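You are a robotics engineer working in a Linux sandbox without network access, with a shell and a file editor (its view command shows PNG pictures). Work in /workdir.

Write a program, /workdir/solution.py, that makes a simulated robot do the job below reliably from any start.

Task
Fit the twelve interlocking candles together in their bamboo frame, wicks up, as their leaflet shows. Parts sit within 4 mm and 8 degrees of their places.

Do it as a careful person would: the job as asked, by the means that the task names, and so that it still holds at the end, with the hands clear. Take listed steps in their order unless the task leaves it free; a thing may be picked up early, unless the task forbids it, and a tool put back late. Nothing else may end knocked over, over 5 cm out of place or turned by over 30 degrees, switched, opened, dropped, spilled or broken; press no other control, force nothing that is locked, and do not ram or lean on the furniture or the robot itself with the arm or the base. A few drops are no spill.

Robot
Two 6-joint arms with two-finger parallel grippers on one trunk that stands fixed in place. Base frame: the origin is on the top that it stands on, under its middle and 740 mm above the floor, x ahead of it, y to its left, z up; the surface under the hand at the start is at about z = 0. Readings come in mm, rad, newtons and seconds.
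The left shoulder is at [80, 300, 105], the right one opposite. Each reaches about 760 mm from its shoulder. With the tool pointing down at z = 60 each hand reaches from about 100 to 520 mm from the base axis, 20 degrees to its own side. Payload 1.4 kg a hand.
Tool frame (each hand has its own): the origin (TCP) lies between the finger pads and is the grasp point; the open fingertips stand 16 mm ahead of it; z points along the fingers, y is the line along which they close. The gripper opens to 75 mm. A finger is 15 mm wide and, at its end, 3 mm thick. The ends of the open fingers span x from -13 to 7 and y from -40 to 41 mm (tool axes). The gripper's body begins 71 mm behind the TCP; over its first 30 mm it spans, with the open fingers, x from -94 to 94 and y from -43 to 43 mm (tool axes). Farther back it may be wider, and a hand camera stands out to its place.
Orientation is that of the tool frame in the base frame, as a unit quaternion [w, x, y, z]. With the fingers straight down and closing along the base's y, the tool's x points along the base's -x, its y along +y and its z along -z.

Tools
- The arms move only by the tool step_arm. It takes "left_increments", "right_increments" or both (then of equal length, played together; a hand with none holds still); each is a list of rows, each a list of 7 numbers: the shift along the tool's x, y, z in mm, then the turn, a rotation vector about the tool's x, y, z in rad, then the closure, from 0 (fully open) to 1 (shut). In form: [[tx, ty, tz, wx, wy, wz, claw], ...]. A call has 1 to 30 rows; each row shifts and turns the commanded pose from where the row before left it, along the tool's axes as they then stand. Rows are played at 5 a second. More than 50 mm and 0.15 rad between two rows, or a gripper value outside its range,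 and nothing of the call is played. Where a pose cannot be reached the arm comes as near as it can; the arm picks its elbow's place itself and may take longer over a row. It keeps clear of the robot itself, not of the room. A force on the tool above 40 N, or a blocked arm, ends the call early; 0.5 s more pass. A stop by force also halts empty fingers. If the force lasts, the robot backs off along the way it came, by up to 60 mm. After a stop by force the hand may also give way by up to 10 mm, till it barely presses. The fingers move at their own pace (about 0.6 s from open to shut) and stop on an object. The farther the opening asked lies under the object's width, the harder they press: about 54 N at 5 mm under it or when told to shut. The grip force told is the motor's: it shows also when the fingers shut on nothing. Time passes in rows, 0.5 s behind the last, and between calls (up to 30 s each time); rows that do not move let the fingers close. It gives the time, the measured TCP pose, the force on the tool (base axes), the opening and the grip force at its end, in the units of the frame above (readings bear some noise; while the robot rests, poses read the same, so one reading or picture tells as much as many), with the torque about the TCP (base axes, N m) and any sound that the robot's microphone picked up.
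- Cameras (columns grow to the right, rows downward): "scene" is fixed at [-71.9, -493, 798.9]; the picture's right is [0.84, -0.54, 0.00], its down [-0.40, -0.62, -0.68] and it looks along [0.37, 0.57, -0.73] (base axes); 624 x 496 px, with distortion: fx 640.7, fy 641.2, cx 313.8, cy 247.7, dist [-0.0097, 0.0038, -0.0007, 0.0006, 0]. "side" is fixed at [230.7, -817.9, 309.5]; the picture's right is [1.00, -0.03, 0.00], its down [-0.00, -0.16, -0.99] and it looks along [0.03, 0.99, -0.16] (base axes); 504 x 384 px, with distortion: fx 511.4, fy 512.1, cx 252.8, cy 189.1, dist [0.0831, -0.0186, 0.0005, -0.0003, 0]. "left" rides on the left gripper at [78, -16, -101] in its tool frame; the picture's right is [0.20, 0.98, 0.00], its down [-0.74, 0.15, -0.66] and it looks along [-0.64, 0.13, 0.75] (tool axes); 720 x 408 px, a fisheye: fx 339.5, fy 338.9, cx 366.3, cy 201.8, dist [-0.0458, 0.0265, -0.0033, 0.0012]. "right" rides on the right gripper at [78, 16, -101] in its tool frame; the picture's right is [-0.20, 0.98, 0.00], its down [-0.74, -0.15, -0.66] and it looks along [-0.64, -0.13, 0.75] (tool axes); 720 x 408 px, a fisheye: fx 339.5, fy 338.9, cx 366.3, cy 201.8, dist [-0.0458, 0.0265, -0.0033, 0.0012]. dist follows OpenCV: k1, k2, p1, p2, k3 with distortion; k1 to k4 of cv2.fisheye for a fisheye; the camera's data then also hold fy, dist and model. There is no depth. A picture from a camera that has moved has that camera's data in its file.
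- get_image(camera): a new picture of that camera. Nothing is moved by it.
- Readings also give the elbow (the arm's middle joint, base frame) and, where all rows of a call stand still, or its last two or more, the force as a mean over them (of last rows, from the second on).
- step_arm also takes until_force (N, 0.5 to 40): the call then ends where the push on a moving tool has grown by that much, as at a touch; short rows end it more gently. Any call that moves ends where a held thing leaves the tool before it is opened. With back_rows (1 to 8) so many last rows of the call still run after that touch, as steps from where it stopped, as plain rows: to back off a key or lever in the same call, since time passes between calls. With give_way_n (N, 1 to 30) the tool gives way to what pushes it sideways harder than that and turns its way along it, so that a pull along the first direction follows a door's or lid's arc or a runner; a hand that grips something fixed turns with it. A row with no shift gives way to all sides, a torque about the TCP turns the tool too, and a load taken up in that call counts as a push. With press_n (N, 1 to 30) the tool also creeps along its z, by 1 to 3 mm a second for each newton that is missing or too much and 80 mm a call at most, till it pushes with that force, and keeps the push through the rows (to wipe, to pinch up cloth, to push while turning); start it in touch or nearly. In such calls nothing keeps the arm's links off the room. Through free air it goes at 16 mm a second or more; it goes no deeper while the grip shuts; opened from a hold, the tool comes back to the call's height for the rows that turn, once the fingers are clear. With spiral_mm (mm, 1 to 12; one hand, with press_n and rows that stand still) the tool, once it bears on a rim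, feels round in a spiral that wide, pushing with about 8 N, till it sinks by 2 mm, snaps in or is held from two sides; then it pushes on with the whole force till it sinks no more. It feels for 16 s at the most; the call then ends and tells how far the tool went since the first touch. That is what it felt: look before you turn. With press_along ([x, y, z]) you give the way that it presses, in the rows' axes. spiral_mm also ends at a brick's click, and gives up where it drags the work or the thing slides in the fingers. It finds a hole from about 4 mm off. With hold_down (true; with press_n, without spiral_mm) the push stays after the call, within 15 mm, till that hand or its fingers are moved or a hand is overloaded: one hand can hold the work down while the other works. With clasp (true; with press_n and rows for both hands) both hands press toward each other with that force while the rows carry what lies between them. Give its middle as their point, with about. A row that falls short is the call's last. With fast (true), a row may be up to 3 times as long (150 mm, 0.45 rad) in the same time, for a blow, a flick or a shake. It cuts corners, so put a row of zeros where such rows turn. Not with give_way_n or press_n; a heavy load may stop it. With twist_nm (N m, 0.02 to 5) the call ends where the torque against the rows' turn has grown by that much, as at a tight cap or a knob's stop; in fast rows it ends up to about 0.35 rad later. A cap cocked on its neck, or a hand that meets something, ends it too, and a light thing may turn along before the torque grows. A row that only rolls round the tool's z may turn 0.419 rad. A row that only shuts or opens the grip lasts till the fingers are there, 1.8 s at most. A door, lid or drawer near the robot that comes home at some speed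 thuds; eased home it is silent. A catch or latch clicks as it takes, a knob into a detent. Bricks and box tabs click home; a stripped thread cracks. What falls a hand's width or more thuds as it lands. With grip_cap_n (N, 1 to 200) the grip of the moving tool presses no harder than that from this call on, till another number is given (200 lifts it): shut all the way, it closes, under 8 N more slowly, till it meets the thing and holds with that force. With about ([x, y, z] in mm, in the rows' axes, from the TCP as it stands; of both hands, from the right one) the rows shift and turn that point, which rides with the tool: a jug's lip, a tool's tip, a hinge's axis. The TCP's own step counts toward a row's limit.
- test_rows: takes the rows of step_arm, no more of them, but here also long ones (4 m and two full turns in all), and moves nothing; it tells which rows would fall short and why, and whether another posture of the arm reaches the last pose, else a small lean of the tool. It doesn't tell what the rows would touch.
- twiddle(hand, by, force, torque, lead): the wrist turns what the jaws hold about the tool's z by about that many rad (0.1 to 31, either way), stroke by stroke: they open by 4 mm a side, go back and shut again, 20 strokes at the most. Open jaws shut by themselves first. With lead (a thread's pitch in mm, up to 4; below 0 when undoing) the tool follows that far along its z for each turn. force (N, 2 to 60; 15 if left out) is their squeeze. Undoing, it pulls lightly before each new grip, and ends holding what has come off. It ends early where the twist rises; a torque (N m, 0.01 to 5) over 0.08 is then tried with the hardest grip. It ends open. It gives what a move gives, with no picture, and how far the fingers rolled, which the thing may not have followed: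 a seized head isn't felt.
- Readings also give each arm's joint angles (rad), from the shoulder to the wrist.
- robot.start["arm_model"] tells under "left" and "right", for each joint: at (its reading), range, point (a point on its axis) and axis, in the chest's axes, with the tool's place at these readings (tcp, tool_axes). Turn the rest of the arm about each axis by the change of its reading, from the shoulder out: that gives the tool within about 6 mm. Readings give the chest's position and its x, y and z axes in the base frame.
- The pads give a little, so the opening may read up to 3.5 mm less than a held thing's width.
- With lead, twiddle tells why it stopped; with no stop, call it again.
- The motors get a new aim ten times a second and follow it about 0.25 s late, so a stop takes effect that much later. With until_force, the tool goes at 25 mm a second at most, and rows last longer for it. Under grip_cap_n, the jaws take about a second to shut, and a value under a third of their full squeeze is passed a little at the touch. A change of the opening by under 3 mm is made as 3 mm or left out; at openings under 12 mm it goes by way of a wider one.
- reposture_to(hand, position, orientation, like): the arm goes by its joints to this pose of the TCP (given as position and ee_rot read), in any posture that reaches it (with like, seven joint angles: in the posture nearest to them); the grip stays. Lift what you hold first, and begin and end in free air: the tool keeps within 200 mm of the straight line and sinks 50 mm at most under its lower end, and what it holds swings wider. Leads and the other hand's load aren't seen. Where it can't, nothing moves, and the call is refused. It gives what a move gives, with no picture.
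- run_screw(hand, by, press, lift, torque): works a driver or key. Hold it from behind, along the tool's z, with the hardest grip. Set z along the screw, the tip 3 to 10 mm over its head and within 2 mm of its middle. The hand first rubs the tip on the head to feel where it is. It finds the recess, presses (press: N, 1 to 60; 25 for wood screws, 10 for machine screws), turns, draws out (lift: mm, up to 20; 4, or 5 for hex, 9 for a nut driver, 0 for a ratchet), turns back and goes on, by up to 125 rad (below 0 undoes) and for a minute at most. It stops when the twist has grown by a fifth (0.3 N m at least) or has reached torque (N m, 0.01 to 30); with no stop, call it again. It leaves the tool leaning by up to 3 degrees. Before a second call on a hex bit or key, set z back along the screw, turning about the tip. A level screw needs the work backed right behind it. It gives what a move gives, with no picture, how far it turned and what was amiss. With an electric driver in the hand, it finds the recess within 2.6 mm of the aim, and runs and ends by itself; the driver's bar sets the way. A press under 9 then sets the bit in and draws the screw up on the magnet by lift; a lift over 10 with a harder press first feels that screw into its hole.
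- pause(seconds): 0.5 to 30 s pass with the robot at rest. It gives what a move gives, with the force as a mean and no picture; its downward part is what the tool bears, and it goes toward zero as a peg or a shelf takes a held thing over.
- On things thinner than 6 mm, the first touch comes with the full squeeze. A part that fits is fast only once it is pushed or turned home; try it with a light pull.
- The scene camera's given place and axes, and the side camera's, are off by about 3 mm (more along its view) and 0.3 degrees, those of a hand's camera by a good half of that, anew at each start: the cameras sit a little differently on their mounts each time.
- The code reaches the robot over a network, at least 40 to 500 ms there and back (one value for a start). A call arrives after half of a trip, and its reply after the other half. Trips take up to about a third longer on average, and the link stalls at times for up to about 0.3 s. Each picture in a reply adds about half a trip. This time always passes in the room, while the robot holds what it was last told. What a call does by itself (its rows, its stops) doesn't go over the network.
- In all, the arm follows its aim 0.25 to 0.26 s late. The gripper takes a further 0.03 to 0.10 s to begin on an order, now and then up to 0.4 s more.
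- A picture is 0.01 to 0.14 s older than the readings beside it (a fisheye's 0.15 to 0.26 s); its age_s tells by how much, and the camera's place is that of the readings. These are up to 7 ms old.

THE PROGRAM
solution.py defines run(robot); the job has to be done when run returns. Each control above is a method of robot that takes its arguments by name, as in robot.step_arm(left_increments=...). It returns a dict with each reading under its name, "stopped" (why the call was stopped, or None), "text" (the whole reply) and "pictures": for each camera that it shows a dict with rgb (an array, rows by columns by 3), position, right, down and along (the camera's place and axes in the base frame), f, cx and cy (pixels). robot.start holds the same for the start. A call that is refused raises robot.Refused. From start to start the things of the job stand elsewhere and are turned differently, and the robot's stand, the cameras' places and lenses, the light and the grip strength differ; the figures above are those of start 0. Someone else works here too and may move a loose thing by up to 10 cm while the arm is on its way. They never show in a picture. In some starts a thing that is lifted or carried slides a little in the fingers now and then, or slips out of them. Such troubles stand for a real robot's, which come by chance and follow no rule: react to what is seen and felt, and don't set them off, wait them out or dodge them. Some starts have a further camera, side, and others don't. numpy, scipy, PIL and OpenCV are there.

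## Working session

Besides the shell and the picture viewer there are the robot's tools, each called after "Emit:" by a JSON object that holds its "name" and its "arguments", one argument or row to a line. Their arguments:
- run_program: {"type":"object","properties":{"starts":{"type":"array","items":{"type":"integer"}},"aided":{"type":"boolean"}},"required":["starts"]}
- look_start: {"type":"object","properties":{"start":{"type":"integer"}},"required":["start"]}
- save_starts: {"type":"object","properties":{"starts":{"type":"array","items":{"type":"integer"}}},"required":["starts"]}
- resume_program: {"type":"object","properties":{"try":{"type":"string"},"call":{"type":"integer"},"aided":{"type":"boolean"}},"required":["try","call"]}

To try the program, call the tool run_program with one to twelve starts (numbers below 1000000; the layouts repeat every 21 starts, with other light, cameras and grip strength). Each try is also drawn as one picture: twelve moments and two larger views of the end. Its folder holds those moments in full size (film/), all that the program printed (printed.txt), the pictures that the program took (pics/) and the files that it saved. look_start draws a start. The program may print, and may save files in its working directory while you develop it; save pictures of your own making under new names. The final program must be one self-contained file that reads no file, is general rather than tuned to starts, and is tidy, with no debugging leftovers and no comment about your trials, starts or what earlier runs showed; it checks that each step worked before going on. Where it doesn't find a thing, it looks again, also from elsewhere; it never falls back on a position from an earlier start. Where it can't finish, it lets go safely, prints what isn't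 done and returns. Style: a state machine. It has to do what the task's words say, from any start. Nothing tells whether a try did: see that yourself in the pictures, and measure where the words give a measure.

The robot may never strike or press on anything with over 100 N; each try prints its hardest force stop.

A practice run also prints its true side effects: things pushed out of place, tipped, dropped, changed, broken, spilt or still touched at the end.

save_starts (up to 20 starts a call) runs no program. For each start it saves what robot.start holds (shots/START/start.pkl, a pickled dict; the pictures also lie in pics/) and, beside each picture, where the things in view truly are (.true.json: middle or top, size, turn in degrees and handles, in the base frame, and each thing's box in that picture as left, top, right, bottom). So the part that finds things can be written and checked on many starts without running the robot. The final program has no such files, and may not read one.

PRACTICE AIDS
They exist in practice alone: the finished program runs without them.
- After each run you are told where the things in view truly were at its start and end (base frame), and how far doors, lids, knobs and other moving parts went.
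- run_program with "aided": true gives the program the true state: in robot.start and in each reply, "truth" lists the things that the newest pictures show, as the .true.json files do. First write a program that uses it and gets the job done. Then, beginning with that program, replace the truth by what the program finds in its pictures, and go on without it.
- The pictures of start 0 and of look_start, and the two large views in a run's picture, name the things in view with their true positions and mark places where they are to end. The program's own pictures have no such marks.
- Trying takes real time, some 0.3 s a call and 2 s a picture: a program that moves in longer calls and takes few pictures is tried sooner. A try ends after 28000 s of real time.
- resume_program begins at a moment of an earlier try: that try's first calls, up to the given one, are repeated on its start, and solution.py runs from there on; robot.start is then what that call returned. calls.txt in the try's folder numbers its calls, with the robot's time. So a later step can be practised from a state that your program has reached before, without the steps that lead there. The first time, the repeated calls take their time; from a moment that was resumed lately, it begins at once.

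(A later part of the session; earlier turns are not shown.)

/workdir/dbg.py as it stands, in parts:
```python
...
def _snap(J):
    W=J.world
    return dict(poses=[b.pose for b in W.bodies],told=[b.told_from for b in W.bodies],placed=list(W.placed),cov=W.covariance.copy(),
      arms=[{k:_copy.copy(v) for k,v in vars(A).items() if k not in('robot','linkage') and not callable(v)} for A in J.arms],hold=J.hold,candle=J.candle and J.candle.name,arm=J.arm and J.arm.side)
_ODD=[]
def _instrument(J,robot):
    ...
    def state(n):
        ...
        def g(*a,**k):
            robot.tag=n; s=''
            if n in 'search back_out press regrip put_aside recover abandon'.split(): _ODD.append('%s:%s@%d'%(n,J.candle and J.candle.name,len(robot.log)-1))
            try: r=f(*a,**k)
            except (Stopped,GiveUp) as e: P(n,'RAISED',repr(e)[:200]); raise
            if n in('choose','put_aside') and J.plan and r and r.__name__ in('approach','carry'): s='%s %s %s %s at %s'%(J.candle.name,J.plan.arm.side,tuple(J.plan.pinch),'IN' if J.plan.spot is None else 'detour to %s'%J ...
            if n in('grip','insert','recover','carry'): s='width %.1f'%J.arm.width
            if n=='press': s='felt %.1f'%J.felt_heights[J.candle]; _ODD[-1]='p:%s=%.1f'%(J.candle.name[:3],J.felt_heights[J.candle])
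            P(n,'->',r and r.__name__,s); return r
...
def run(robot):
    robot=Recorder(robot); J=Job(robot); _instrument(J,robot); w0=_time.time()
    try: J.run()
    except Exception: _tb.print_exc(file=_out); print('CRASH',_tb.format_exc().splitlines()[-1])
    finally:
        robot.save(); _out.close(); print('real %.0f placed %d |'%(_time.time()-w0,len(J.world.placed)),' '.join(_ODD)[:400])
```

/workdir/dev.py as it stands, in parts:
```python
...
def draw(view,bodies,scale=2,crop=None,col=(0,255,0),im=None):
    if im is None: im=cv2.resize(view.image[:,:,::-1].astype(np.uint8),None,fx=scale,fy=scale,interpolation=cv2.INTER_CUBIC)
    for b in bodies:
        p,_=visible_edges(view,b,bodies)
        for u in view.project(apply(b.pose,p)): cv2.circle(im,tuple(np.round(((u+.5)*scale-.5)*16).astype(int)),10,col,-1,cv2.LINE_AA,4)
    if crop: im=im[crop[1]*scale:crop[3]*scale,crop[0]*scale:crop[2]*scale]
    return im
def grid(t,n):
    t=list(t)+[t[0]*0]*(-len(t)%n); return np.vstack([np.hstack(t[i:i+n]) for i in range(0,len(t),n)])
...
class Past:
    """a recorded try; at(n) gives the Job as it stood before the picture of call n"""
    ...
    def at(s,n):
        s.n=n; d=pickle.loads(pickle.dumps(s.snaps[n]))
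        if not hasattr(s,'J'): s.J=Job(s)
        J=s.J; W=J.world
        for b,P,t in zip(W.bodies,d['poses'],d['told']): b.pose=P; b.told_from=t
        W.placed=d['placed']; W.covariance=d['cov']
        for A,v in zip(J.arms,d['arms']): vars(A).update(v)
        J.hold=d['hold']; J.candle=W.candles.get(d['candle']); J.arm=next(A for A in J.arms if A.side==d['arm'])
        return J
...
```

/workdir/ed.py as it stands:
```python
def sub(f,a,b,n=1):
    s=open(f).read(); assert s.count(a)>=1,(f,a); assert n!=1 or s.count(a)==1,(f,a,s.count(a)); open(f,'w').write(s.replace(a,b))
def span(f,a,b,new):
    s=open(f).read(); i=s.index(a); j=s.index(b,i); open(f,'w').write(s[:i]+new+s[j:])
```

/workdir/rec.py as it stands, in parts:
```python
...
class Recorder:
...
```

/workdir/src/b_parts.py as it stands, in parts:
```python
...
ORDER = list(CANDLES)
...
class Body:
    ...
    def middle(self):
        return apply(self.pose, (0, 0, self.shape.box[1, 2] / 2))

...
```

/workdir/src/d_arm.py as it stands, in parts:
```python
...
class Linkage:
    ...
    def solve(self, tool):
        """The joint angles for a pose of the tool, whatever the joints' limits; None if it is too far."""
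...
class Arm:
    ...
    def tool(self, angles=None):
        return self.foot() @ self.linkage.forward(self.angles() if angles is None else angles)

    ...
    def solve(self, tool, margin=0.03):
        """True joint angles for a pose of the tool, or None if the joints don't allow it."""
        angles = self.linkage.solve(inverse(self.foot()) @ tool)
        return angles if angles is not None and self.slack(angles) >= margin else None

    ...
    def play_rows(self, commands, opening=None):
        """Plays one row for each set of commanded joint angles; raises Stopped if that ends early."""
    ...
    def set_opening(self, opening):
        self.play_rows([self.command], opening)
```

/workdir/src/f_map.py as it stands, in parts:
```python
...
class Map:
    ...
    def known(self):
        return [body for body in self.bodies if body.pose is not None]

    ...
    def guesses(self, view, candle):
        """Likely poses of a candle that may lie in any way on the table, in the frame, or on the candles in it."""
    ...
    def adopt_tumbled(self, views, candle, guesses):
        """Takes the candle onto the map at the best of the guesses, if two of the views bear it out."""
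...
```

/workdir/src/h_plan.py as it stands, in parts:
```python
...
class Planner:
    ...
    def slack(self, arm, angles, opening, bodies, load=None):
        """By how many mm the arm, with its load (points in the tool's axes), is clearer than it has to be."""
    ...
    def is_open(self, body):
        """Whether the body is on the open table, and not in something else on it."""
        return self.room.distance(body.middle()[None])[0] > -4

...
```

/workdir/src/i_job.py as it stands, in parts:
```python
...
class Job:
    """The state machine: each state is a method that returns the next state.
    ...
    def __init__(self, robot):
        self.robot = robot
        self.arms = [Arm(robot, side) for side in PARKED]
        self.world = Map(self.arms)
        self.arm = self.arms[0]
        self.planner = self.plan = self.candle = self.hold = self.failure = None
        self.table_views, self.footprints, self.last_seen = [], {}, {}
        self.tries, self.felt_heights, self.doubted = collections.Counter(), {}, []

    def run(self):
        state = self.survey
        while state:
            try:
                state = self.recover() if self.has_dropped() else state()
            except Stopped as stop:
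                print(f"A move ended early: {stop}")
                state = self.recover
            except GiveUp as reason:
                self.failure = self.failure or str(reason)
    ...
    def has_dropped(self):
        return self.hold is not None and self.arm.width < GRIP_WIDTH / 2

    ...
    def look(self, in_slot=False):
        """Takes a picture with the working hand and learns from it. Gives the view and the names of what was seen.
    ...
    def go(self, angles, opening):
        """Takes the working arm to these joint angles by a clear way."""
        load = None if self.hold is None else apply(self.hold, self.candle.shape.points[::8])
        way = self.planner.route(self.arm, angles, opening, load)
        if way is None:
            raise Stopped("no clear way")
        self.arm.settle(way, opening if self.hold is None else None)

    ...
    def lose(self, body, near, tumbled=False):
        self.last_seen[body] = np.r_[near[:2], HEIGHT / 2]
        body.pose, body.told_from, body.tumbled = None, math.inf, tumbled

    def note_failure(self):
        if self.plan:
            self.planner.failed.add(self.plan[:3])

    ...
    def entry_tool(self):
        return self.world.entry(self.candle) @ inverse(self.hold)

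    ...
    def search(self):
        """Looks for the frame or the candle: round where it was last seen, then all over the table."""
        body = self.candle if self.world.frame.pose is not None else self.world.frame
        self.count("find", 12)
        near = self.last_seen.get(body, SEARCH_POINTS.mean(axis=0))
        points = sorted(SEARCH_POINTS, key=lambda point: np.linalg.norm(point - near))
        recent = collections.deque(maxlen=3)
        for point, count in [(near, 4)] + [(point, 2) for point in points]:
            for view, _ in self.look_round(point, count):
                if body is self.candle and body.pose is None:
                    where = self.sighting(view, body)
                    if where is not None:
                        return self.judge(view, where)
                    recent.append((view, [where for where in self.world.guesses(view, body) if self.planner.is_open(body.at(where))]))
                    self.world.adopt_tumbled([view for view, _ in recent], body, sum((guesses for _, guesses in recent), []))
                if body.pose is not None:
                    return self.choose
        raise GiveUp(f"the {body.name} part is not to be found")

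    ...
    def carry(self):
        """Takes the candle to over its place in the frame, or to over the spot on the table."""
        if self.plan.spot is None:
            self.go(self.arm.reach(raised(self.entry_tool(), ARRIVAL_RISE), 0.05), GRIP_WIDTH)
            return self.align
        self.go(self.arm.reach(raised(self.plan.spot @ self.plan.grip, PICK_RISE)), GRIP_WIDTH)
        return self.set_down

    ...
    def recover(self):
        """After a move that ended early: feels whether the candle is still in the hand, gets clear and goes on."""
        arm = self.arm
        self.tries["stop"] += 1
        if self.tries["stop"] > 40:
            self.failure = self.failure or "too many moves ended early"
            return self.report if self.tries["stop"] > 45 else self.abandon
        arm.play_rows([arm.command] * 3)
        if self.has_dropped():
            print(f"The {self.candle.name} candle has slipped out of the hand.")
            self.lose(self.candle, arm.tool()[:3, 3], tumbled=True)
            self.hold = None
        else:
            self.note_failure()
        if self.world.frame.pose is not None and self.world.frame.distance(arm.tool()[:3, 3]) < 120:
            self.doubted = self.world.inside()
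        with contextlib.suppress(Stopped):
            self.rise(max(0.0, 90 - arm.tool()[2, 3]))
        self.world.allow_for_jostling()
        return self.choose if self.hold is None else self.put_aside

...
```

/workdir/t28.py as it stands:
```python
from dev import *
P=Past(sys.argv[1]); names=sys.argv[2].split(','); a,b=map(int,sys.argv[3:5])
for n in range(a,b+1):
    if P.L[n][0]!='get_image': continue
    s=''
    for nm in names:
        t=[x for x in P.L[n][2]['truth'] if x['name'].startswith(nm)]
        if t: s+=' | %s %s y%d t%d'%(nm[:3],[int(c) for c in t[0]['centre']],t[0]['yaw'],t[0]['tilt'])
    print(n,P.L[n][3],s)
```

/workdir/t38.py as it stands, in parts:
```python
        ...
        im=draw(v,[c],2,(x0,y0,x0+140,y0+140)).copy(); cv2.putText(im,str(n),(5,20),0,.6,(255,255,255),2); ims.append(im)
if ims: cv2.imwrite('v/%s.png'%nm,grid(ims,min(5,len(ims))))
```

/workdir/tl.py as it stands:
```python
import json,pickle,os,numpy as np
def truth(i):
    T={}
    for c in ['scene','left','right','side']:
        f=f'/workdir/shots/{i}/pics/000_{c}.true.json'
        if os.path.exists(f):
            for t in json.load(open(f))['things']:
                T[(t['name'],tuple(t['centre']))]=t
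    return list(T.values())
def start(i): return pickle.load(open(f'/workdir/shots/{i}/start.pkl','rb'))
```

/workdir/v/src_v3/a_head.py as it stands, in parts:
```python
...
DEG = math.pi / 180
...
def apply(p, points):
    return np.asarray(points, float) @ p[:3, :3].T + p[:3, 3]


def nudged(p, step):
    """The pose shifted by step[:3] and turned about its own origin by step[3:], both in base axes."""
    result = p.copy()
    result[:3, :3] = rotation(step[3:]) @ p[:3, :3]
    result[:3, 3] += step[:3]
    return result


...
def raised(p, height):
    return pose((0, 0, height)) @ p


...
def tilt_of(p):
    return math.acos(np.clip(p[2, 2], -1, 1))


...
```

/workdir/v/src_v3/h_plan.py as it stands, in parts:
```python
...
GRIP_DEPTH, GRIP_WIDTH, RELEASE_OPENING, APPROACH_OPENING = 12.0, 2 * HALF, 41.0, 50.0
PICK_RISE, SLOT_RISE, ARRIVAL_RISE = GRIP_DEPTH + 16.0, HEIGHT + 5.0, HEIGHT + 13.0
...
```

```bash
cd /workdir && python3 - <<'EOF'
from ed import *
f='src/i_job.py'
span(f,'''        arm = self.arm
        self.tries["stop"] += 1''','''        if self.world.frame.pose is not None and self.world.frame.distance''','''        arm = self.arm
        self.tries["stop"] += 1
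        with contextlib.suppress(Stopped):
            arm.play_rows([arm.command] * 3)
        if self.has_dropped():
            print(f"The {self.candle.name} candle has slipped out of the hand.")
            self.lose(self.candle, arm.tool()[:3, 3], tumbled=True)
            self.hold = None
        else:
            self.note_failure()
        if self.tries["stop"] > 40:
            self.failure = self.failure or "too many moves ended early"
            return self.report if self.tries["stop"] > 45 else self.abandon
''')
sub(f,'''                    recent.append((view, [where for where in self.world.guesses(view, body) if self.planner.is_open(body.at(where))]))
                    self.world.adopt_tumbled([view for view, _ in recent], body, sum((guesses for _, guesses in recent), []))
''','''                    views.append(view)
                    guesses.append([guess for guess in self.world.guesses(view, body) if self.planner.is_open(body.at(guess))])
                    if len(views) > 1:
                        self.world.adopt_tumbled(views, body, sum(guesses, []))
''')
sub(f,'recent = collections.deque(maxlen=3)','views, guesses = collections.deque(maxlen=3), collections.deque(maxlen=3)')
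f='dbg.py'
sub(f,"told=[b.told_from for b in W.bodies],","told=[b.told_from for b in W.bodies],tumbled=[b.tumbled for b in W.bodies],")
sub(f,"'IN' if J.plan.spot is None else 'detour to %s'%J.plan.spot[:2,3]","'IN' if J.plan.spot is None else 'detour to %s tilt %.0f'%(J.plan.spot[:2,3].round(),tilt_of(J.plan.spot)/DEG)")
sub(f,"            if n in('grip'","""            if n=='search' and J.candle.pose is not None:
                t=[x for x in robot.log[-1][2].get('truth',[]) if x['name'].startswith(J.candle.name)]
                s='%s at %s tilt %.0f tumbled %s | true %s'%(J.candle.name,J.candle.middle().round(),tilt_of(J.candle.pose)/DEG,J.candle.tumbled,t and (t[0]['centre'],t[0]['tilt'])); _ODD[-1]='s:%s=%.0f/%s@%d'%(J.candle.name[:3],tilt_of(J.candle.pose)/DEG,t and t[0]['tilt'],len(robot.log)-1)
            if n in('grip'""")
sub(f,"'search back_out press regrip put_aside recover abandon'","'search back_out press regrip put_aside recover abandon inspect'")
sub(f,"_ODD.append('%s:%s@%d'%(n,J.candle and J.candle.name,len(robot.log)-1))","_ODD.append('%s:%s@%d'%(n[:5],J.candle and J.candle.name[:3],len(robot.log)-1))")
sub(f,"robot=Recorder(robot); J=Job(robot); _instrument(J,robot); w0=_time.time()","robot=Recorder(robot); J=Job(robot); globals().get('_meddle',lambda J:0)(J); _instrument(J,robot); w0=_time.time()")
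sub(f,"' '.join(_ODD)[:400])","' '.join(_ODD)[:700])")
f='dev.py'
sub(f,"        W.placed=d['placed']","        for b,t in zip(W.bodies,d.get('tumbled',[False]*13)): b.tumbled=t\n        W.placed=d['placed']")
EOF
cat > drop.py <<'EOF'
def _meddle(J):
    rng=np.random.default_rng(int(J.robot.start['pictures']['left']['rgb'].sum())); carry=J.carry; done=set()
    def carry2():
        if J.plan.spot is None and J.candle not in done:
            done.add(J.candle); A=J.arm
            if rng.uniform()<0.5:
                a=A.tool(); b=raised(J.entry_tool(),ARRIVAL_RISE); load=apply(J.hold,J.candle.shape.points[::8])
                for k in range(200):
                    t=a.copy(); t[:3,3]+=rng.uniform(0.2,1)*(b-a)[:3,3]; t[2,3]=rng.uniform(75,120); w=rng.uniform(0,6.3)
                    q=A.solve(nudged(t,np.r_[0,0,0,np.array([np.cos(w),np.sin(w),0])*rng.uniform(20,55)*DEG]),0.05)
                    if q is not None and J.planner.slack(A,q,75,J.world.known(),load)>10:
                        J.go(q,GRIP_WIDTH); A.play_rows([A.command]*4,75); A.set_opening(0); return J.recover
        return carry()
    J.carry=carry2
EOF
cat drop.py dbg.py > dropdbg.py; ./mk.sh dropdbg.py
```

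```text
(no output)
```

Emit:
{"name": "run_program", "arguments": {
  "starts": [0,3,7,10],
  "aided": true
}}

```text
start 0: the program ran to its end; ended at 1697 s after 622 calls; force stops 0; side effects: none; picture: runs/016_start0/film.png
truly, at the start (base frame, mm): bamboo candle frame middle [321.0, -19.0, 13.0], turned 92.0 degrees; yellow interlocking candle middle [455.0, 35.0, 17.0], turned 72.0 degrees; white interlocking candle middle [400.0, -164.0, 17.0], turned -145.0 degrees; grey interlocking candle middle [235.0, 124.0, 17.0], turned 155.0 degrees; purple interlocking candle middle [120.0, -115.0, 17.0], turned -160.0 degrees; teal interlocking candle middle [190.0, -85.0, 17.0], turned -178.0 degrees; pink interlocking candle middle [342.0, 191.0, 17.0], turned 176.0 degrees; green interlocking candle middle [452.0, 352.0, 17.0], turned -173.0 degrees; orange interlocking candle middle [486.0, -48.0, 17.0], turned 144.0 degrees; blue interlocking candle middle [183.0, 22.0, 17.0], turned 71.0 degrees; brown interlocking candle middle [485.0, 204.0, 17.0], turned -13.0 degrees; red interlocking candle middle [200.0, 231.0, 17.0], turned -45.0 degrees; black interlocking candle middle [230.0, 348.0, 17.0], turned 120.0 degrees; corner post middle [390.0, -290.0, 55.0], turned -90.0 degrees; corner post middle [440.0, -290.0, 55.0], turned -90.0 degrees; corner post middle [390.0, -240.0, 55.0], turned -90.0 degrees
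truly, at the end (base frame, mm): bamboo candle frame middle [321.0, -19.0, 13.0], turned 92.0 degrees; yellow interlocking candle middle [293.0, -69.0, 31.0], turned 93.0 degrees; white interlocking candle middle [287.0, -33.0, 31.0], turned 92.0 degrees; grey interlocking candle middle [290.0, -3.0, 31.0], turned 92.0 degrees; purple interlocking candle middle [289.0, 28.0, 31.0], turned 93.0 degrees; teal interlocking candle middle [324.0, -73.0, 31.0], turned 93.0 degrees; pink interlocking candle middle [323.0, -43.0, 31.0], turned 92.0 degrees; green interlocking candle middle [326.0, -2.0, 31.0], turned 93.0 degrees; orange interlocking candle middle [319.0, 34.0, 31.0], turned 93.0 degrees; blue interlocking candle middle [355.0, -67.0, 31.0], turned 92.0 degrees; brown interlocking candle middle [358.0, -37.0, 31.0], turned 92.0 degrees; red interlocking candle middle [356.0, -1.0, 31.0], turned 93.0 degrees; black interlocking candle middle [349.0, 34.0, 31.0], turned 93.0 degrees; smooth mould wall middle [226.0, -265.0, 48.0], turned -90.0 degrees; smooth mould wall middle [264.0, -265.0, 48.0], turned -90.0 degrees; fluted mould wall middle [302.0, -265.0, 48.0], turned -90.0 degrees
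The yellow candle has slipped out of the hand.
The grey candle has slipped out of the hand.
The purple candle has slipped out of the hand.
The teal candle has slipped out of the hand.
The green candle has slipped out of the hand.
The orange candle has slipped out of the hand.
The brown candle has slipped out of the hand.
The black candle has slipped out of the hand.
All twelve candles stand in the frame.
real 2304 placed 12 | recov:yel@35 s:yel=22/22@41 s:gre=0/0@108 recov:gre@118 inspe:gre@120 s:gre=90/90@127 s:gre=0/0@145 recov:pur@174 inspe:pur@176 s:pur=90/90@183 s:pur=90/90@198 s:pur=0/0@213 recov:tea@242 inspe:tea@244 s:yel=0/0@287 p:yel=0.9 s:tea=180/180@298 s:tea=90/90@314 s:tea=0/0@329 recov:gre@379 inspe:gre@381 s:gre=0/0@391 p:gre=0.0 recov:ora@425 inspe:ora@427 s:ora=0/90@433 recov:bro@463 inspe:bro@465 s:ora=90/90@483 s:bro=0/0@488 s:ora=90/90@504 s:ora=0/0@523 recov:bla@586 s:bla=0/0@592 p:bla=0.3 inspe:bla@617

start 3: the program ran to its end; ended at 1165 s after 454 calls; force stops 0; side effects: none; picture: runs/016_start3/film.png
truly, at the start (base frame, mm): bamboo candle frame middle [226.0, 46.0, 13.0], turned 180.0 degrees; yellow interlocking candle middle [206.0, 275.0, 17.0], turned -94.0 degrees; white interlocking candle middle [235.0, -87.0, 17.0], turned -40.0 degrees; grey interlocking candle middle [448.0, 136.0, 17.0], turned 119.0 degrees; purple interlocking candle middle [244.0, 182.0, 17.0], turned 129.0 degrees; teal interlocking candle middle [72.0, -96.0, 17.0], turned 44.0 degrees; pink interlocking candle middle [357.0, 272.0, 17.0], turned 85.0 degrees; green interlocking candle middle [513.0, 351.0, 17.0], turned 23.0 degrees; orange interlocking candle middle [351.0, 108.0, 17.0], turned 75.0 degrees; blue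 interlocking candle middle [410.0, -93.0, 17.0], turned -8.0 degrees; brown interlocking candle middle [319.0, -160.0, 17.0], turned 29.0 degrees; red interlocking candle middle [310.0, 400.0, 17.0], turned 160.0 degrees; black interlocking candle middle [364.0, 16.0, 17.0], turned 8.0 degrees; corner post middle [390.0, -290.0, 55.0], turned -90.0 degrees; corner post middle [440.0, -290.0, 55.0], turned -90.0 degrees; corner post middle [390.0, -240.0, 55.0], turned -90.0 degrees
truly, at the end (base frame, mm): bamboo candle frame middle [226.0, 46.0, 13.0], turned 180.0 degrees; yellow interlocking candle middle [275.0, 15.0, 31.0], turned -179.0 degrees; white interlocking candle middle [240.0, 10.0, 31.0], turned -180.0 degrees; grey interlocking candle middle [209.0, 15.0, 31.0], turned -180.0 degrees; purple interlocking candle middle [179.0, 15.0, 31.0], turned 180.0 degrees; teal interlocking candle middle [280.0, 46.0, 31.0], turned -180.0 degrees; pink interlocking candle middle [250.0, 46.0, 31.0], turned -180.0 degrees; green interlocking candle middle [209.0, 50.0, 31.0], turned 180.0 degrees; orange interlocking candle middle [173.0, 46.0, 31.0], turned 180.0 degrees; blue interlocking candle middle [275.0, 76.0, 31.0], turned 180.0 degrees; brown interlocking candle middle [245.0, 81.0, 31.0], turned -180.0 degrees; red interlocking candle middle [209.0, 81.0, 31.0], turned 180.0 degrees; black interlocking candle middle [172.0, 76.0, 31.0], turned 180.0 degrees; smooth mould wall middle [226.0, -265.0, 48.0], turned -90.0 degrees; smooth mould wall middle [264.0, -265.0, 48.0], turned -90.0 degrees; fluted mould wall middle [302.0, -265.0, 48.0], turned -90.0 degrees
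The yellow candle has slipped out of the hand.
The white candle has slipped out of the hand.
The red candle has slipped out of the hand.
The black candle has slipped out of the hand.
All twelve candles stand in the frame.
real 1566 placed 12 | recov:yel@33 s:yel=90/90@43 recov:whi@85 inspe:whi@87 s:whi=0/0@93 p:blu=0.2 p:bro=0.4 slide@308 recov:red@320 inspe:red@322 p:gre=0.2 s:red=0/0@342 recov:bla@371 inspe:bla@373 s:gre=0/0@412 s:bla=0/0@417 inspe:bla@448

start 7: the program ran to its end; ended at 1259 s after 529 calls; force stops 0; side effects: none; picture: runs/016_start7/film.png
truly, at the start (base frame, mm): bamboo candle frame middle [386.0, -1.0, 13.0], turned 174.0 degrees; yellow interlocking candle middle [205.0, 313.0, 17.0], turned 153.0 degrees; white interlocking candle middle [247.0, -48.0, 17.0], turned 89.0 degrees; grey interlocking candle middle [307.0, 358.0, 17.0], turned -169.0 degrees; purple interlocking candle middle [280.0, 243.0, 17.0], turned -92.0 degrees; teal interlocking candle middle [145.0, -108.0, 17.0], turned -154.0 degrees; pink interlocking candle middle [351.0, 186.0, 17.0], turned 98.0 degrees; green interlocking candle middle [398.0, 337.0, 17.0], turned 33.0 degrees; orange interlocking candle middle [173.0, 222.0, 17.0], turned -72.0 degrees; blue interlocking candle middle [257.0, -147.0, 17.0], turned -92.0 degrees; brown interlocking candle middle [95.0, 83.0, 17.0], turned -10.0 degrees; red interlocking candle middle [178.0, 79.0, 17.0], turned 35.0 degrees; black interlocking candle middle [380.0, 259.0, 17.0], turned -158.0 degrees; corner post middle [390.0, -290.0, 55.0], turned -90.0 degrees; corner post middle [440.0, -290.0, 55.0], turned -90.0 degrees; corner post middle [390.0, -240.0, 55.0], turned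 -90.0 degrees
truly, at the end (base frame, mm): bamboo candle frame middle [386.0, -1.0, 13.0], turned 174.0 degrees; yellow interlocking candle middle [430.0, -36.0, 31.0], turned 173.0 degrees; white interlocking candle middle [394.0, -38.0, 31.0], turned 173.0 degrees; grey interlocking candle middle [364.0, -30.0, 31.0], turned 174.0 degrees; purple interlocking candle middle [334.0, -26.0, 31.0], turned 174.0 degrees; teal interlocking candle middle [438.0, -7.0, 31.0], turned 173.0 degrees; pink interlocking candle middle [408.0, -4.0, 31.0], turned 174.0 degrees; green interlocking candle middle [368.0, 6.0, 31.0], turned 174.0 degrees; orange interlocking candle middle [332.0, 4.0, 31.0], turned 173.0 degrees; blue interlocking candle middle [437.0, 24.0, 31.0], turned 173.0 degrees; brown interlocking candle middle [407.0, 33.0, 31.0], turned 174.0 degrees; red interlocking candle middle [372.0, 37.0, 31.0], turned 174.0 degrees; black interlocking candle middle [336.0, 36.0, 31.0], turned 174.0 degrees; smooth mould wall middle [226.0, -265.0, 48.0], turned -90.0 degrees; smooth mould wall middle [264.0, -265.0, 48.0], turned -90.0 degrees; fluted mould wall middle [302.0, -265.0, 48.0], turned -90.0 degrees
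The yellow candle has slipped out of the hand.
The grey candle has slipped out of the hand.
The green candle has slipped out of the hand.
The blue candle has slipped out of the hand.
A move ended early: left hand out of reach, approached as far as the arm can
The red candle has slipped out of the hand.
The black candle has slipped out of the hand.
All twelve candles stand in the frame.
real 1733 placed 12 | recov:yel@44 s:yel=1/0@50 recov:gre@111 inspe:gre@113 s:gre=0/0@119 recov:gre@223 inspe:gre@225 s:gre=0/0@235 recov:blu@306 inspe:blu@308 s:gre=2/0@349 p:gre=0.2 s:blu=90/90@363 s:blu=0/0@379 recov:bro@401 recov:red@436 inspe:red@438 s:red=1/0@444 recov:bla@483 inspe:bla@485 p:bro=0.1 s:bla=0/0@508 inspe:bla@526

start 10: the program ran to its end; ended at 1525 s after 579 calls; force stops 0; side effects: none; picture: runs/016_start10/film.png
truly, at the start (base frame, mm): bamboo candle frame middle [332.0, 106.0, 13.0], turned -87.0 degrees; yellow interlocking candle middle [342.0, 242.0, 17.0], turned 1.0 degrees; white interlocking candle middle [479.0, 25.0, 17.0], turned 72.0 degrees; grey interlocking candle middle [342.0, 328.0, 17.0], turned 10.0 degrees; purple interlocking candle middle [177.0, -127.0, 17.0], turned -153.0 degrees; teal interlocking candle middle [346.0, -33.0, 17.0], turned 146.0 degrees; pink interlocking candle middle [267.0, 310.0, 17.0], turned 39.0 degrees; green interlocking candle middle [464.0, 173.0, 17.0], turned 44.0 degrees; orange interlocking candle middle [189.0, 175.0, 17.0], turned -88.0 degrees; blue interlocking candle middle [356.0, -106.0, 17.0], turned 0.0 degrees; brown interlocking candle middle [222.0, 94.0, 17.0], turned 111.0 degrees; red interlocking candle middle [506.0, 380.0, 17.0], turned 163.0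 degrees; black interlocking candle middle [128.0, -21.0, 17.0], turned -161.0 degrees; corner post middle [390.0, -290.0, 55.0], turned -90.0 degrees; corner post middle [440.0, -290.0, 55.0], turned -90.0 degrees; corner post middle [390.0, -240.0, 55.0], turned -90.0 degrees
truly, at the end (base frame, mm): bamboo candle frame middle [332.0, 106.0, 13.0], turned -87.0 degrees; yellow interlocking candle middle [361.0, 156.0, 31.0], turned -87.0 degrees; white interlocking candle middle [369.0, 120.0, 31.0], turned -87.0 degrees; grey interlocking candle middle [364.0, 89.0, 31.0], turned -88.0 degrees; purple interlocking candle middle [364.0, 59.0, 31.0], turned -88.0 degrees; teal interlocking candle middle [331.0, 159.0, 31.0], turned -87.0 degrees; pink interlocking candle middle [333.0, 129.0, 31.0], turned -88.0 degrees; green interlocking candle middle [328.0, 88.0, 31.0], turned -89.0 degrees; orange interlocking candle middle [334.0, 52.0, 31.0], turned -88.0 degrees; blue interlocking candle middle [300.0, 152.0, 31.0], turned -86.0 degrees; brown interlocking candle middle [297.0, 122.0, 31.0], turned -86.0 degrees; red interlocking candle middle [350.0, 259.0, 17.0], turned 1.0 degrees; black interlocking candle middle [128.0, -21.0, 17.0], turned -161.0 degrees; smooth mould wall middle [226.0, -265.0, 48.0], turned -90.0 degrees; smooth mould wall middle [264.0, -265.0, 48.0], turned -90.0 degrees; fluted mould wall middle [302.0, -265.0, 48.0], turned -90.0 degrees
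The yellow candle has slipped out of the hand.
The purple candle has slipped out of the hand.
The teal candle has slipped out of the hand.
The green candle has slipped out of the hand.
The orange candle has slipped out of the hand.
The brown candle has slipped out of the hand.
The red candle has slipped out of the hand.
Not done (no way to take the white candle). Not in the frame: white, red, black.
real 2120 placed 9 | recov:yel@33 s:yel=90/90@39 s:yel=0/0@55 slide@115 put_a:gre@115 p:gre=0.3 recov:pur@158 inspe:pur@160 s:pur=0/0@166 recov:tea@195 inspe:tea@197 s:tea=90/90@205 s:tea=0/0@220 slide@228 recov:gre@265 inspe:gre@267 s:gre=90/90@280 recov:ora@320 inspe:ora@322 s:ora=96/96@330 s:ora=90/90@347 s:ora=0/0@363 recov:bro@411 inspe:bro@413 s:bro=90/90@424 s:bro=180/180@441 s:bro=90/90@458 s:bro=0/0@475 p:bro=0.1 recov:red@522 inspe:red@524 p:gre=0.6 s:whi=146/0@558 s:red=0/0@566 aband:whi@578
```

```bash
cd /workdir && export OMP_NUM_THREADS=1 OPENBLAS_NUM_THREADS=1
show(){ awk -v a=$2 -v b=$3 -F'[[|]' '$2>=a && $2<=b' runs/$1/trace.txt | grep -v -E 'settle|glide' | cut -c1-170; }; show 016_start10 520 580; echo; show 016_start0 425 490; echo; show 016_start7 395 403; python3 t28.py 016_start10 red,white 520 570 | awk 'NR%4==1'; python3 t28.py 016_start0 orange 425 490 | awk 'NR%2==1'
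```

```text
[522|122|314] carry -> recover width 0.0
[524|122|314] recover -> choose width 0.0
[524|122|314] choose -> inspect 
[526|123|314]    look pur tea gre ora blu bro fra shift [ 1.3 -0.6  0.1] 
[528|124|316]    look gre pur tea pin gre ora blu bro fra shift [-0.5  0.6 -0.2] 
[531|125|317]    look gre pur tea gre ora blu bro fra shift [-0.7 -1.3 -0.1] 
[533|126|318]    look gre pur tea pin gre ora blu bro fra shift [ 1.2  1.2 -0.4] 
[533|126|318]    judge green [ 0.29 -1.19  4.33] tilt 1.0 yaw -2.0
[533|126|318] inspect -> press 
[539|126|318] press -> check felt 0.6
[540|127|318]    look pur pin ora bro bla fra shift [-0.3 -0.9  0.1] 
[540|127|318]    judge green [-0.05  0.35  2.85] tilt 2.8 yaw -1.5
[540|127|318] check -> choose 
[540|127|318] choose -> search 
[542|128|319]    look pur tea gre ora blu bro fra shift [ 0.5  0.  -0.5] 
[544|129|323]    look gre pur gre blu bro fra shift [-0.4  1.2 -0.2] 
[547|130|329]    look pur tea ora blu fra shift [-0.6 -1.3 -0.2] 
[549|131|335]    look gre pur tea pin gre ora blu bro shift [ 0.8  0.8 -0.3] 
[551|132|340]    look tea ora blu bro fra shift [ 0.2 -0.6  0.6] 
[553|133|345]    look gre tea pin blu bro shift [-0.6  0.8 -0.9] 
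[555|134|350]    look pur tea pin gre ora blu bro bla fra shift [ 0.7 -0.3  0.1] 
[558|135|356]    look gre pur pin gre ora fra shift [-0.2  0.9 -0.3] 
[558|135|361] search -> choose white at [541. 123.  21.] tilt 146 tumbled True | true ([369.0, 120.0, 31.0], 0)
[558|135|361] choose -> search 
[560|136|362]    look whi gre pur tea pin gre ora blu bro fra shift [-0.6 -1.1 -1.1] 
[563|137|373]    look whi tea gre ora blu bro fra shift [-0.7 -0.   0.2] 
[566|138|386]    look gre pur pin gre ora blu bro bla fra shift [-0.5  0.4  0.6] 
[566|138|398] search -> choose red at [349. 128.  64.] tilt 0 tumbled True | true ([350.0, 128.0, 65.0], 0)
[567|138|399] choose -> approach red left (2, 0, 0, 66.0, 0) detour to [350. 260.] tilt 0 at [349. 128.]
[569|139|400]    look gre tea pin gre blu bro red fra shift [-0.5 -0.1 -0.3] 
[570|139|400] approach -> grip 
[573|139|400] grip -> carry width 34.3
[574|139|400] carry -> set_down width 34.3
[575|140|401]    look red whi gre tea pin gre blu shift [ 0.8 -0.6  0.4] hold change [ 0.19 -0.08 -0.04] [-0.2  -0.05 -0.28]
[578|140|401] set_down -> choose 
[578|140|401] choose RAISED GiveUp('no way to take the white candle')
[578|140|401] abandon -> finish 
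[579|140|401] finish -> report 
[579|140|401] report -> None 

[425|106|329] carry -> recover width 0.0
[427|106|329] recover -> choose width 0.0
[427|106|329] choose -> inspect 
[429|107|329]    look yel whi gre pur tea pin gre bro fra shift [ 2.4 -2.2  0.7] 
[429|107|330] inspect -> choose 
[429|107|330] choose -> search 
[431|108|330]    look yel whi gre tea pin gre bro fra shift [-0.6  0.2  0.6] 
[433|109|338]    look whi gre pur pin gre blu red bla fra shift [ 0.6  0.3 -0.2] 
[433|109|338]    judge orange [-0.4   0.44 -1.01] tilt 2.5 yaw -0.3
[433|109|338] search -> choose orange at [321.  36.  31.] tilt 0 tumbled False | true ([430.0, -27.0, 18.0], 90)
[434|109|338] choose -> approach blue right (1, 8, 0, 50.0, 0) IN at [188.  17.]
[436|110|338]    look yel whi gre tea pin blu bro fra shift [1.  1.1 0.6] 
[437|110|338] approach -> grip 
[440|110|338] grip -> carry width 34.0
[441|110|339] carry -> align width 34.0
[442|111|339]    look blu tea pin gre bro fra shift [-0.8 -0.2 -0.4] hold change [-0.39 -0.   -0.76] [-0.1  -0.29  0.04] off [ 0.1   0.1  46.84] [ 0.38 -0.37 -0.33] entry
[444|112|339]    look blu tea pin gre bro fra shift [ 0.2  0.5 -0.1] hold change [ 0.08  0.06 -0.07] [-0.06  0.1  -0.05] off [-0.37  0.23 38.86] [ 0.02  0.21 -0.01] entry
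[445|112|339] align -> insert 
[449|112|339] insert -> release width 34.0
[452|112|339] release -> check 
[453|113|339]    look tea pin gre bro fra shift [0.1 0.2 0.2] 
[453|113|340]    judge blue [ 0.83 -0.16  0.28] tilt 0.4 yaw -0.5
[453|113|340] check -> choose 
[454|113|340] choose -> approach brown left (1, 8, 0, 50.0, 0) IN at [484. 211.]
[456|114|340]    look bro fra shift [ 0.2 -1.6 -0.3] 
[457|114|340] approach -> grip 
[460|114|340] grip -> carry width 34.3
[463|114|340] carry -> recover width 0.0
[465|114|340] recover -> choose width 0.0
[465|114|340] choose -> inspect 
[467|115|341]    look yel whi gre pur tea pin gre blu fra shift [0.8 0.8 0. ] 
[470|116|342]    look yel whi gre pur tea pin gre blu red fra shift [-0.6  0.2  0.2] 
[473|117|343]    look yel whi gre pur tea pin gre ora blu red fra shift [-0.2  1.   0.8] 
[476|118|343]    look yel whi gre pur tea pin gre blu red fra shift [-0.   0.6 -0.3] 
[476|118|343] inspect -> choose 
[476|118|343] choose -> search 
[478|119|344]    look yel whi gre pur tea pin gre blu red bla fra shift [ 0.7 -0.4 -0.3] 
[480|120|354]    look yel whi gre pur tea pin gre red fra shift [-0.6 -0.2 -0.5] 
[483|121|364]    look gre pur tea pin gre blu fra shift [ 0.4 -0.3  0.9] 
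[483|121|375] search -> choose orange at [432. -21.  17.] tilt 90 tumbled True | true ([430.0, -27.0, 18.0], 90)
[483|121|375] choose -> search 
[485|122|375]    look ora bla fra shift [-0.2 -0.9 -1.2] 
[488|123|380]    look yel whi gre tea pin gre ora blu fra shift [ 1.1 -0.7  0.3] 
[488|123|389] search -> choose brown at [435.  76.  17.] tilt 0 tumbled False | true ([434.0, 71.0, 17.0], 0)
[489|123|391] choose -> approach orange right (0, 110, 0, 66.0, 0) detour to [453. -37.] tilt 90 at [416. -23.]

[395|97|260] insert -> release width 34.0
[398|97|260] release -> check 
[399|98|261]    look gre pur tea pin gre ora bro red bla fra shift [-0.5 -0.5 -0.1] 
[399|98|261]    judge blue [1.15 2.01 1.35] tilt 0.6 yaw -0.3
[399|98|261] check -> choose 
[399|98|261] choose -> approach brown left (0, 16, 0, 50.0, 0) IN at [90. 85.]
[401|98|261] approach RAISED Stopped('left hand out of reach, approached as far as the arm can')
[403|98|261] recover -> choose width 50.0
526 inspect  | red [351, 126, 65] y75 t0 | whi [369, 120, 31] y-87 t0
540 check  | red [351, 126, 65] y75 t0 | whi [369, 120, 31] y-87 t0
549 search  | red [350, 128, 65] y81 t0 | whi [369, 120, 31] y-87 t0
558 search  | red [350, 128, 65] y81 t0 | whi [369, 120, 31] y-87 t0
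569 approach  | red [350, 128, 65] y81 t0 | whi [369, 120, 31] y-87 t0
429 inspect  | ora [430, -27, 18] y-88 t90
433 search  | ora [430, -27, 18] y-88 t90
442 align  | ora [430, -27, 18] y-88 t90
453 check  | ora [430, -27, 18] y-88 t90
467 inspect  | ora [430, -27, 18] y-88 t90
473 inspect  | ora [430, -27, 18] y-88 t90
478 search  | ora [430, -27, 18] y-88 t90
483 search  | ora [430, -27, 18] y-88 t90
488 search  | ora [430, -27, 18] y-88 t90
```

```bash
cd /workdir && export OMP_NUM_THREADS=1 OPENBLAS_NUM_THREADS=1; cat > t42.py <<'EOF'
from dev import *
# run n1 n2 ... : picture n with the map as it stood before the next picture
P=Past(sys.argv[1]); ims=[]; ks=sorted(P.snaps)
for n in map(int,sys.argv[3:]):
    n=min(ks,key=lambda k:abs(k-n)); J=P.at(n); a,k=P.snaps[n].get('args',((),{})); v,seen=J.look(*a,**k)
    nxt=[k for k in ks if k>n]; c=J.world.candles[sys.argv[2]]
    if nxt: c.pose=P.snaps[nxt[0]]['poses'][ORDER.index(c.name)]
    im=draw(v,[c] if c.pose is not None else [],2,(160,0,580,330)).copy(); cv2.putText(im,'%d %s'%(n,P.L[n][3]),(5,20),0,.6,(255,255,255),2); ims.append(im)
cv2.imwrite('v/%s.png'%sys.argv[2],grid(ims,2))
EOF
python3 t42.py 016_start10 white 556 558; python3 t42.py 016_start0 orange 431 433; python3 -c "
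import cv2,numpy as np
cv2.imwrite('v/a.png',np.vstack([cv2.imread('v/white.png'),cv2.imread('v/orange.png')]))"
```

```text
(no output)
```

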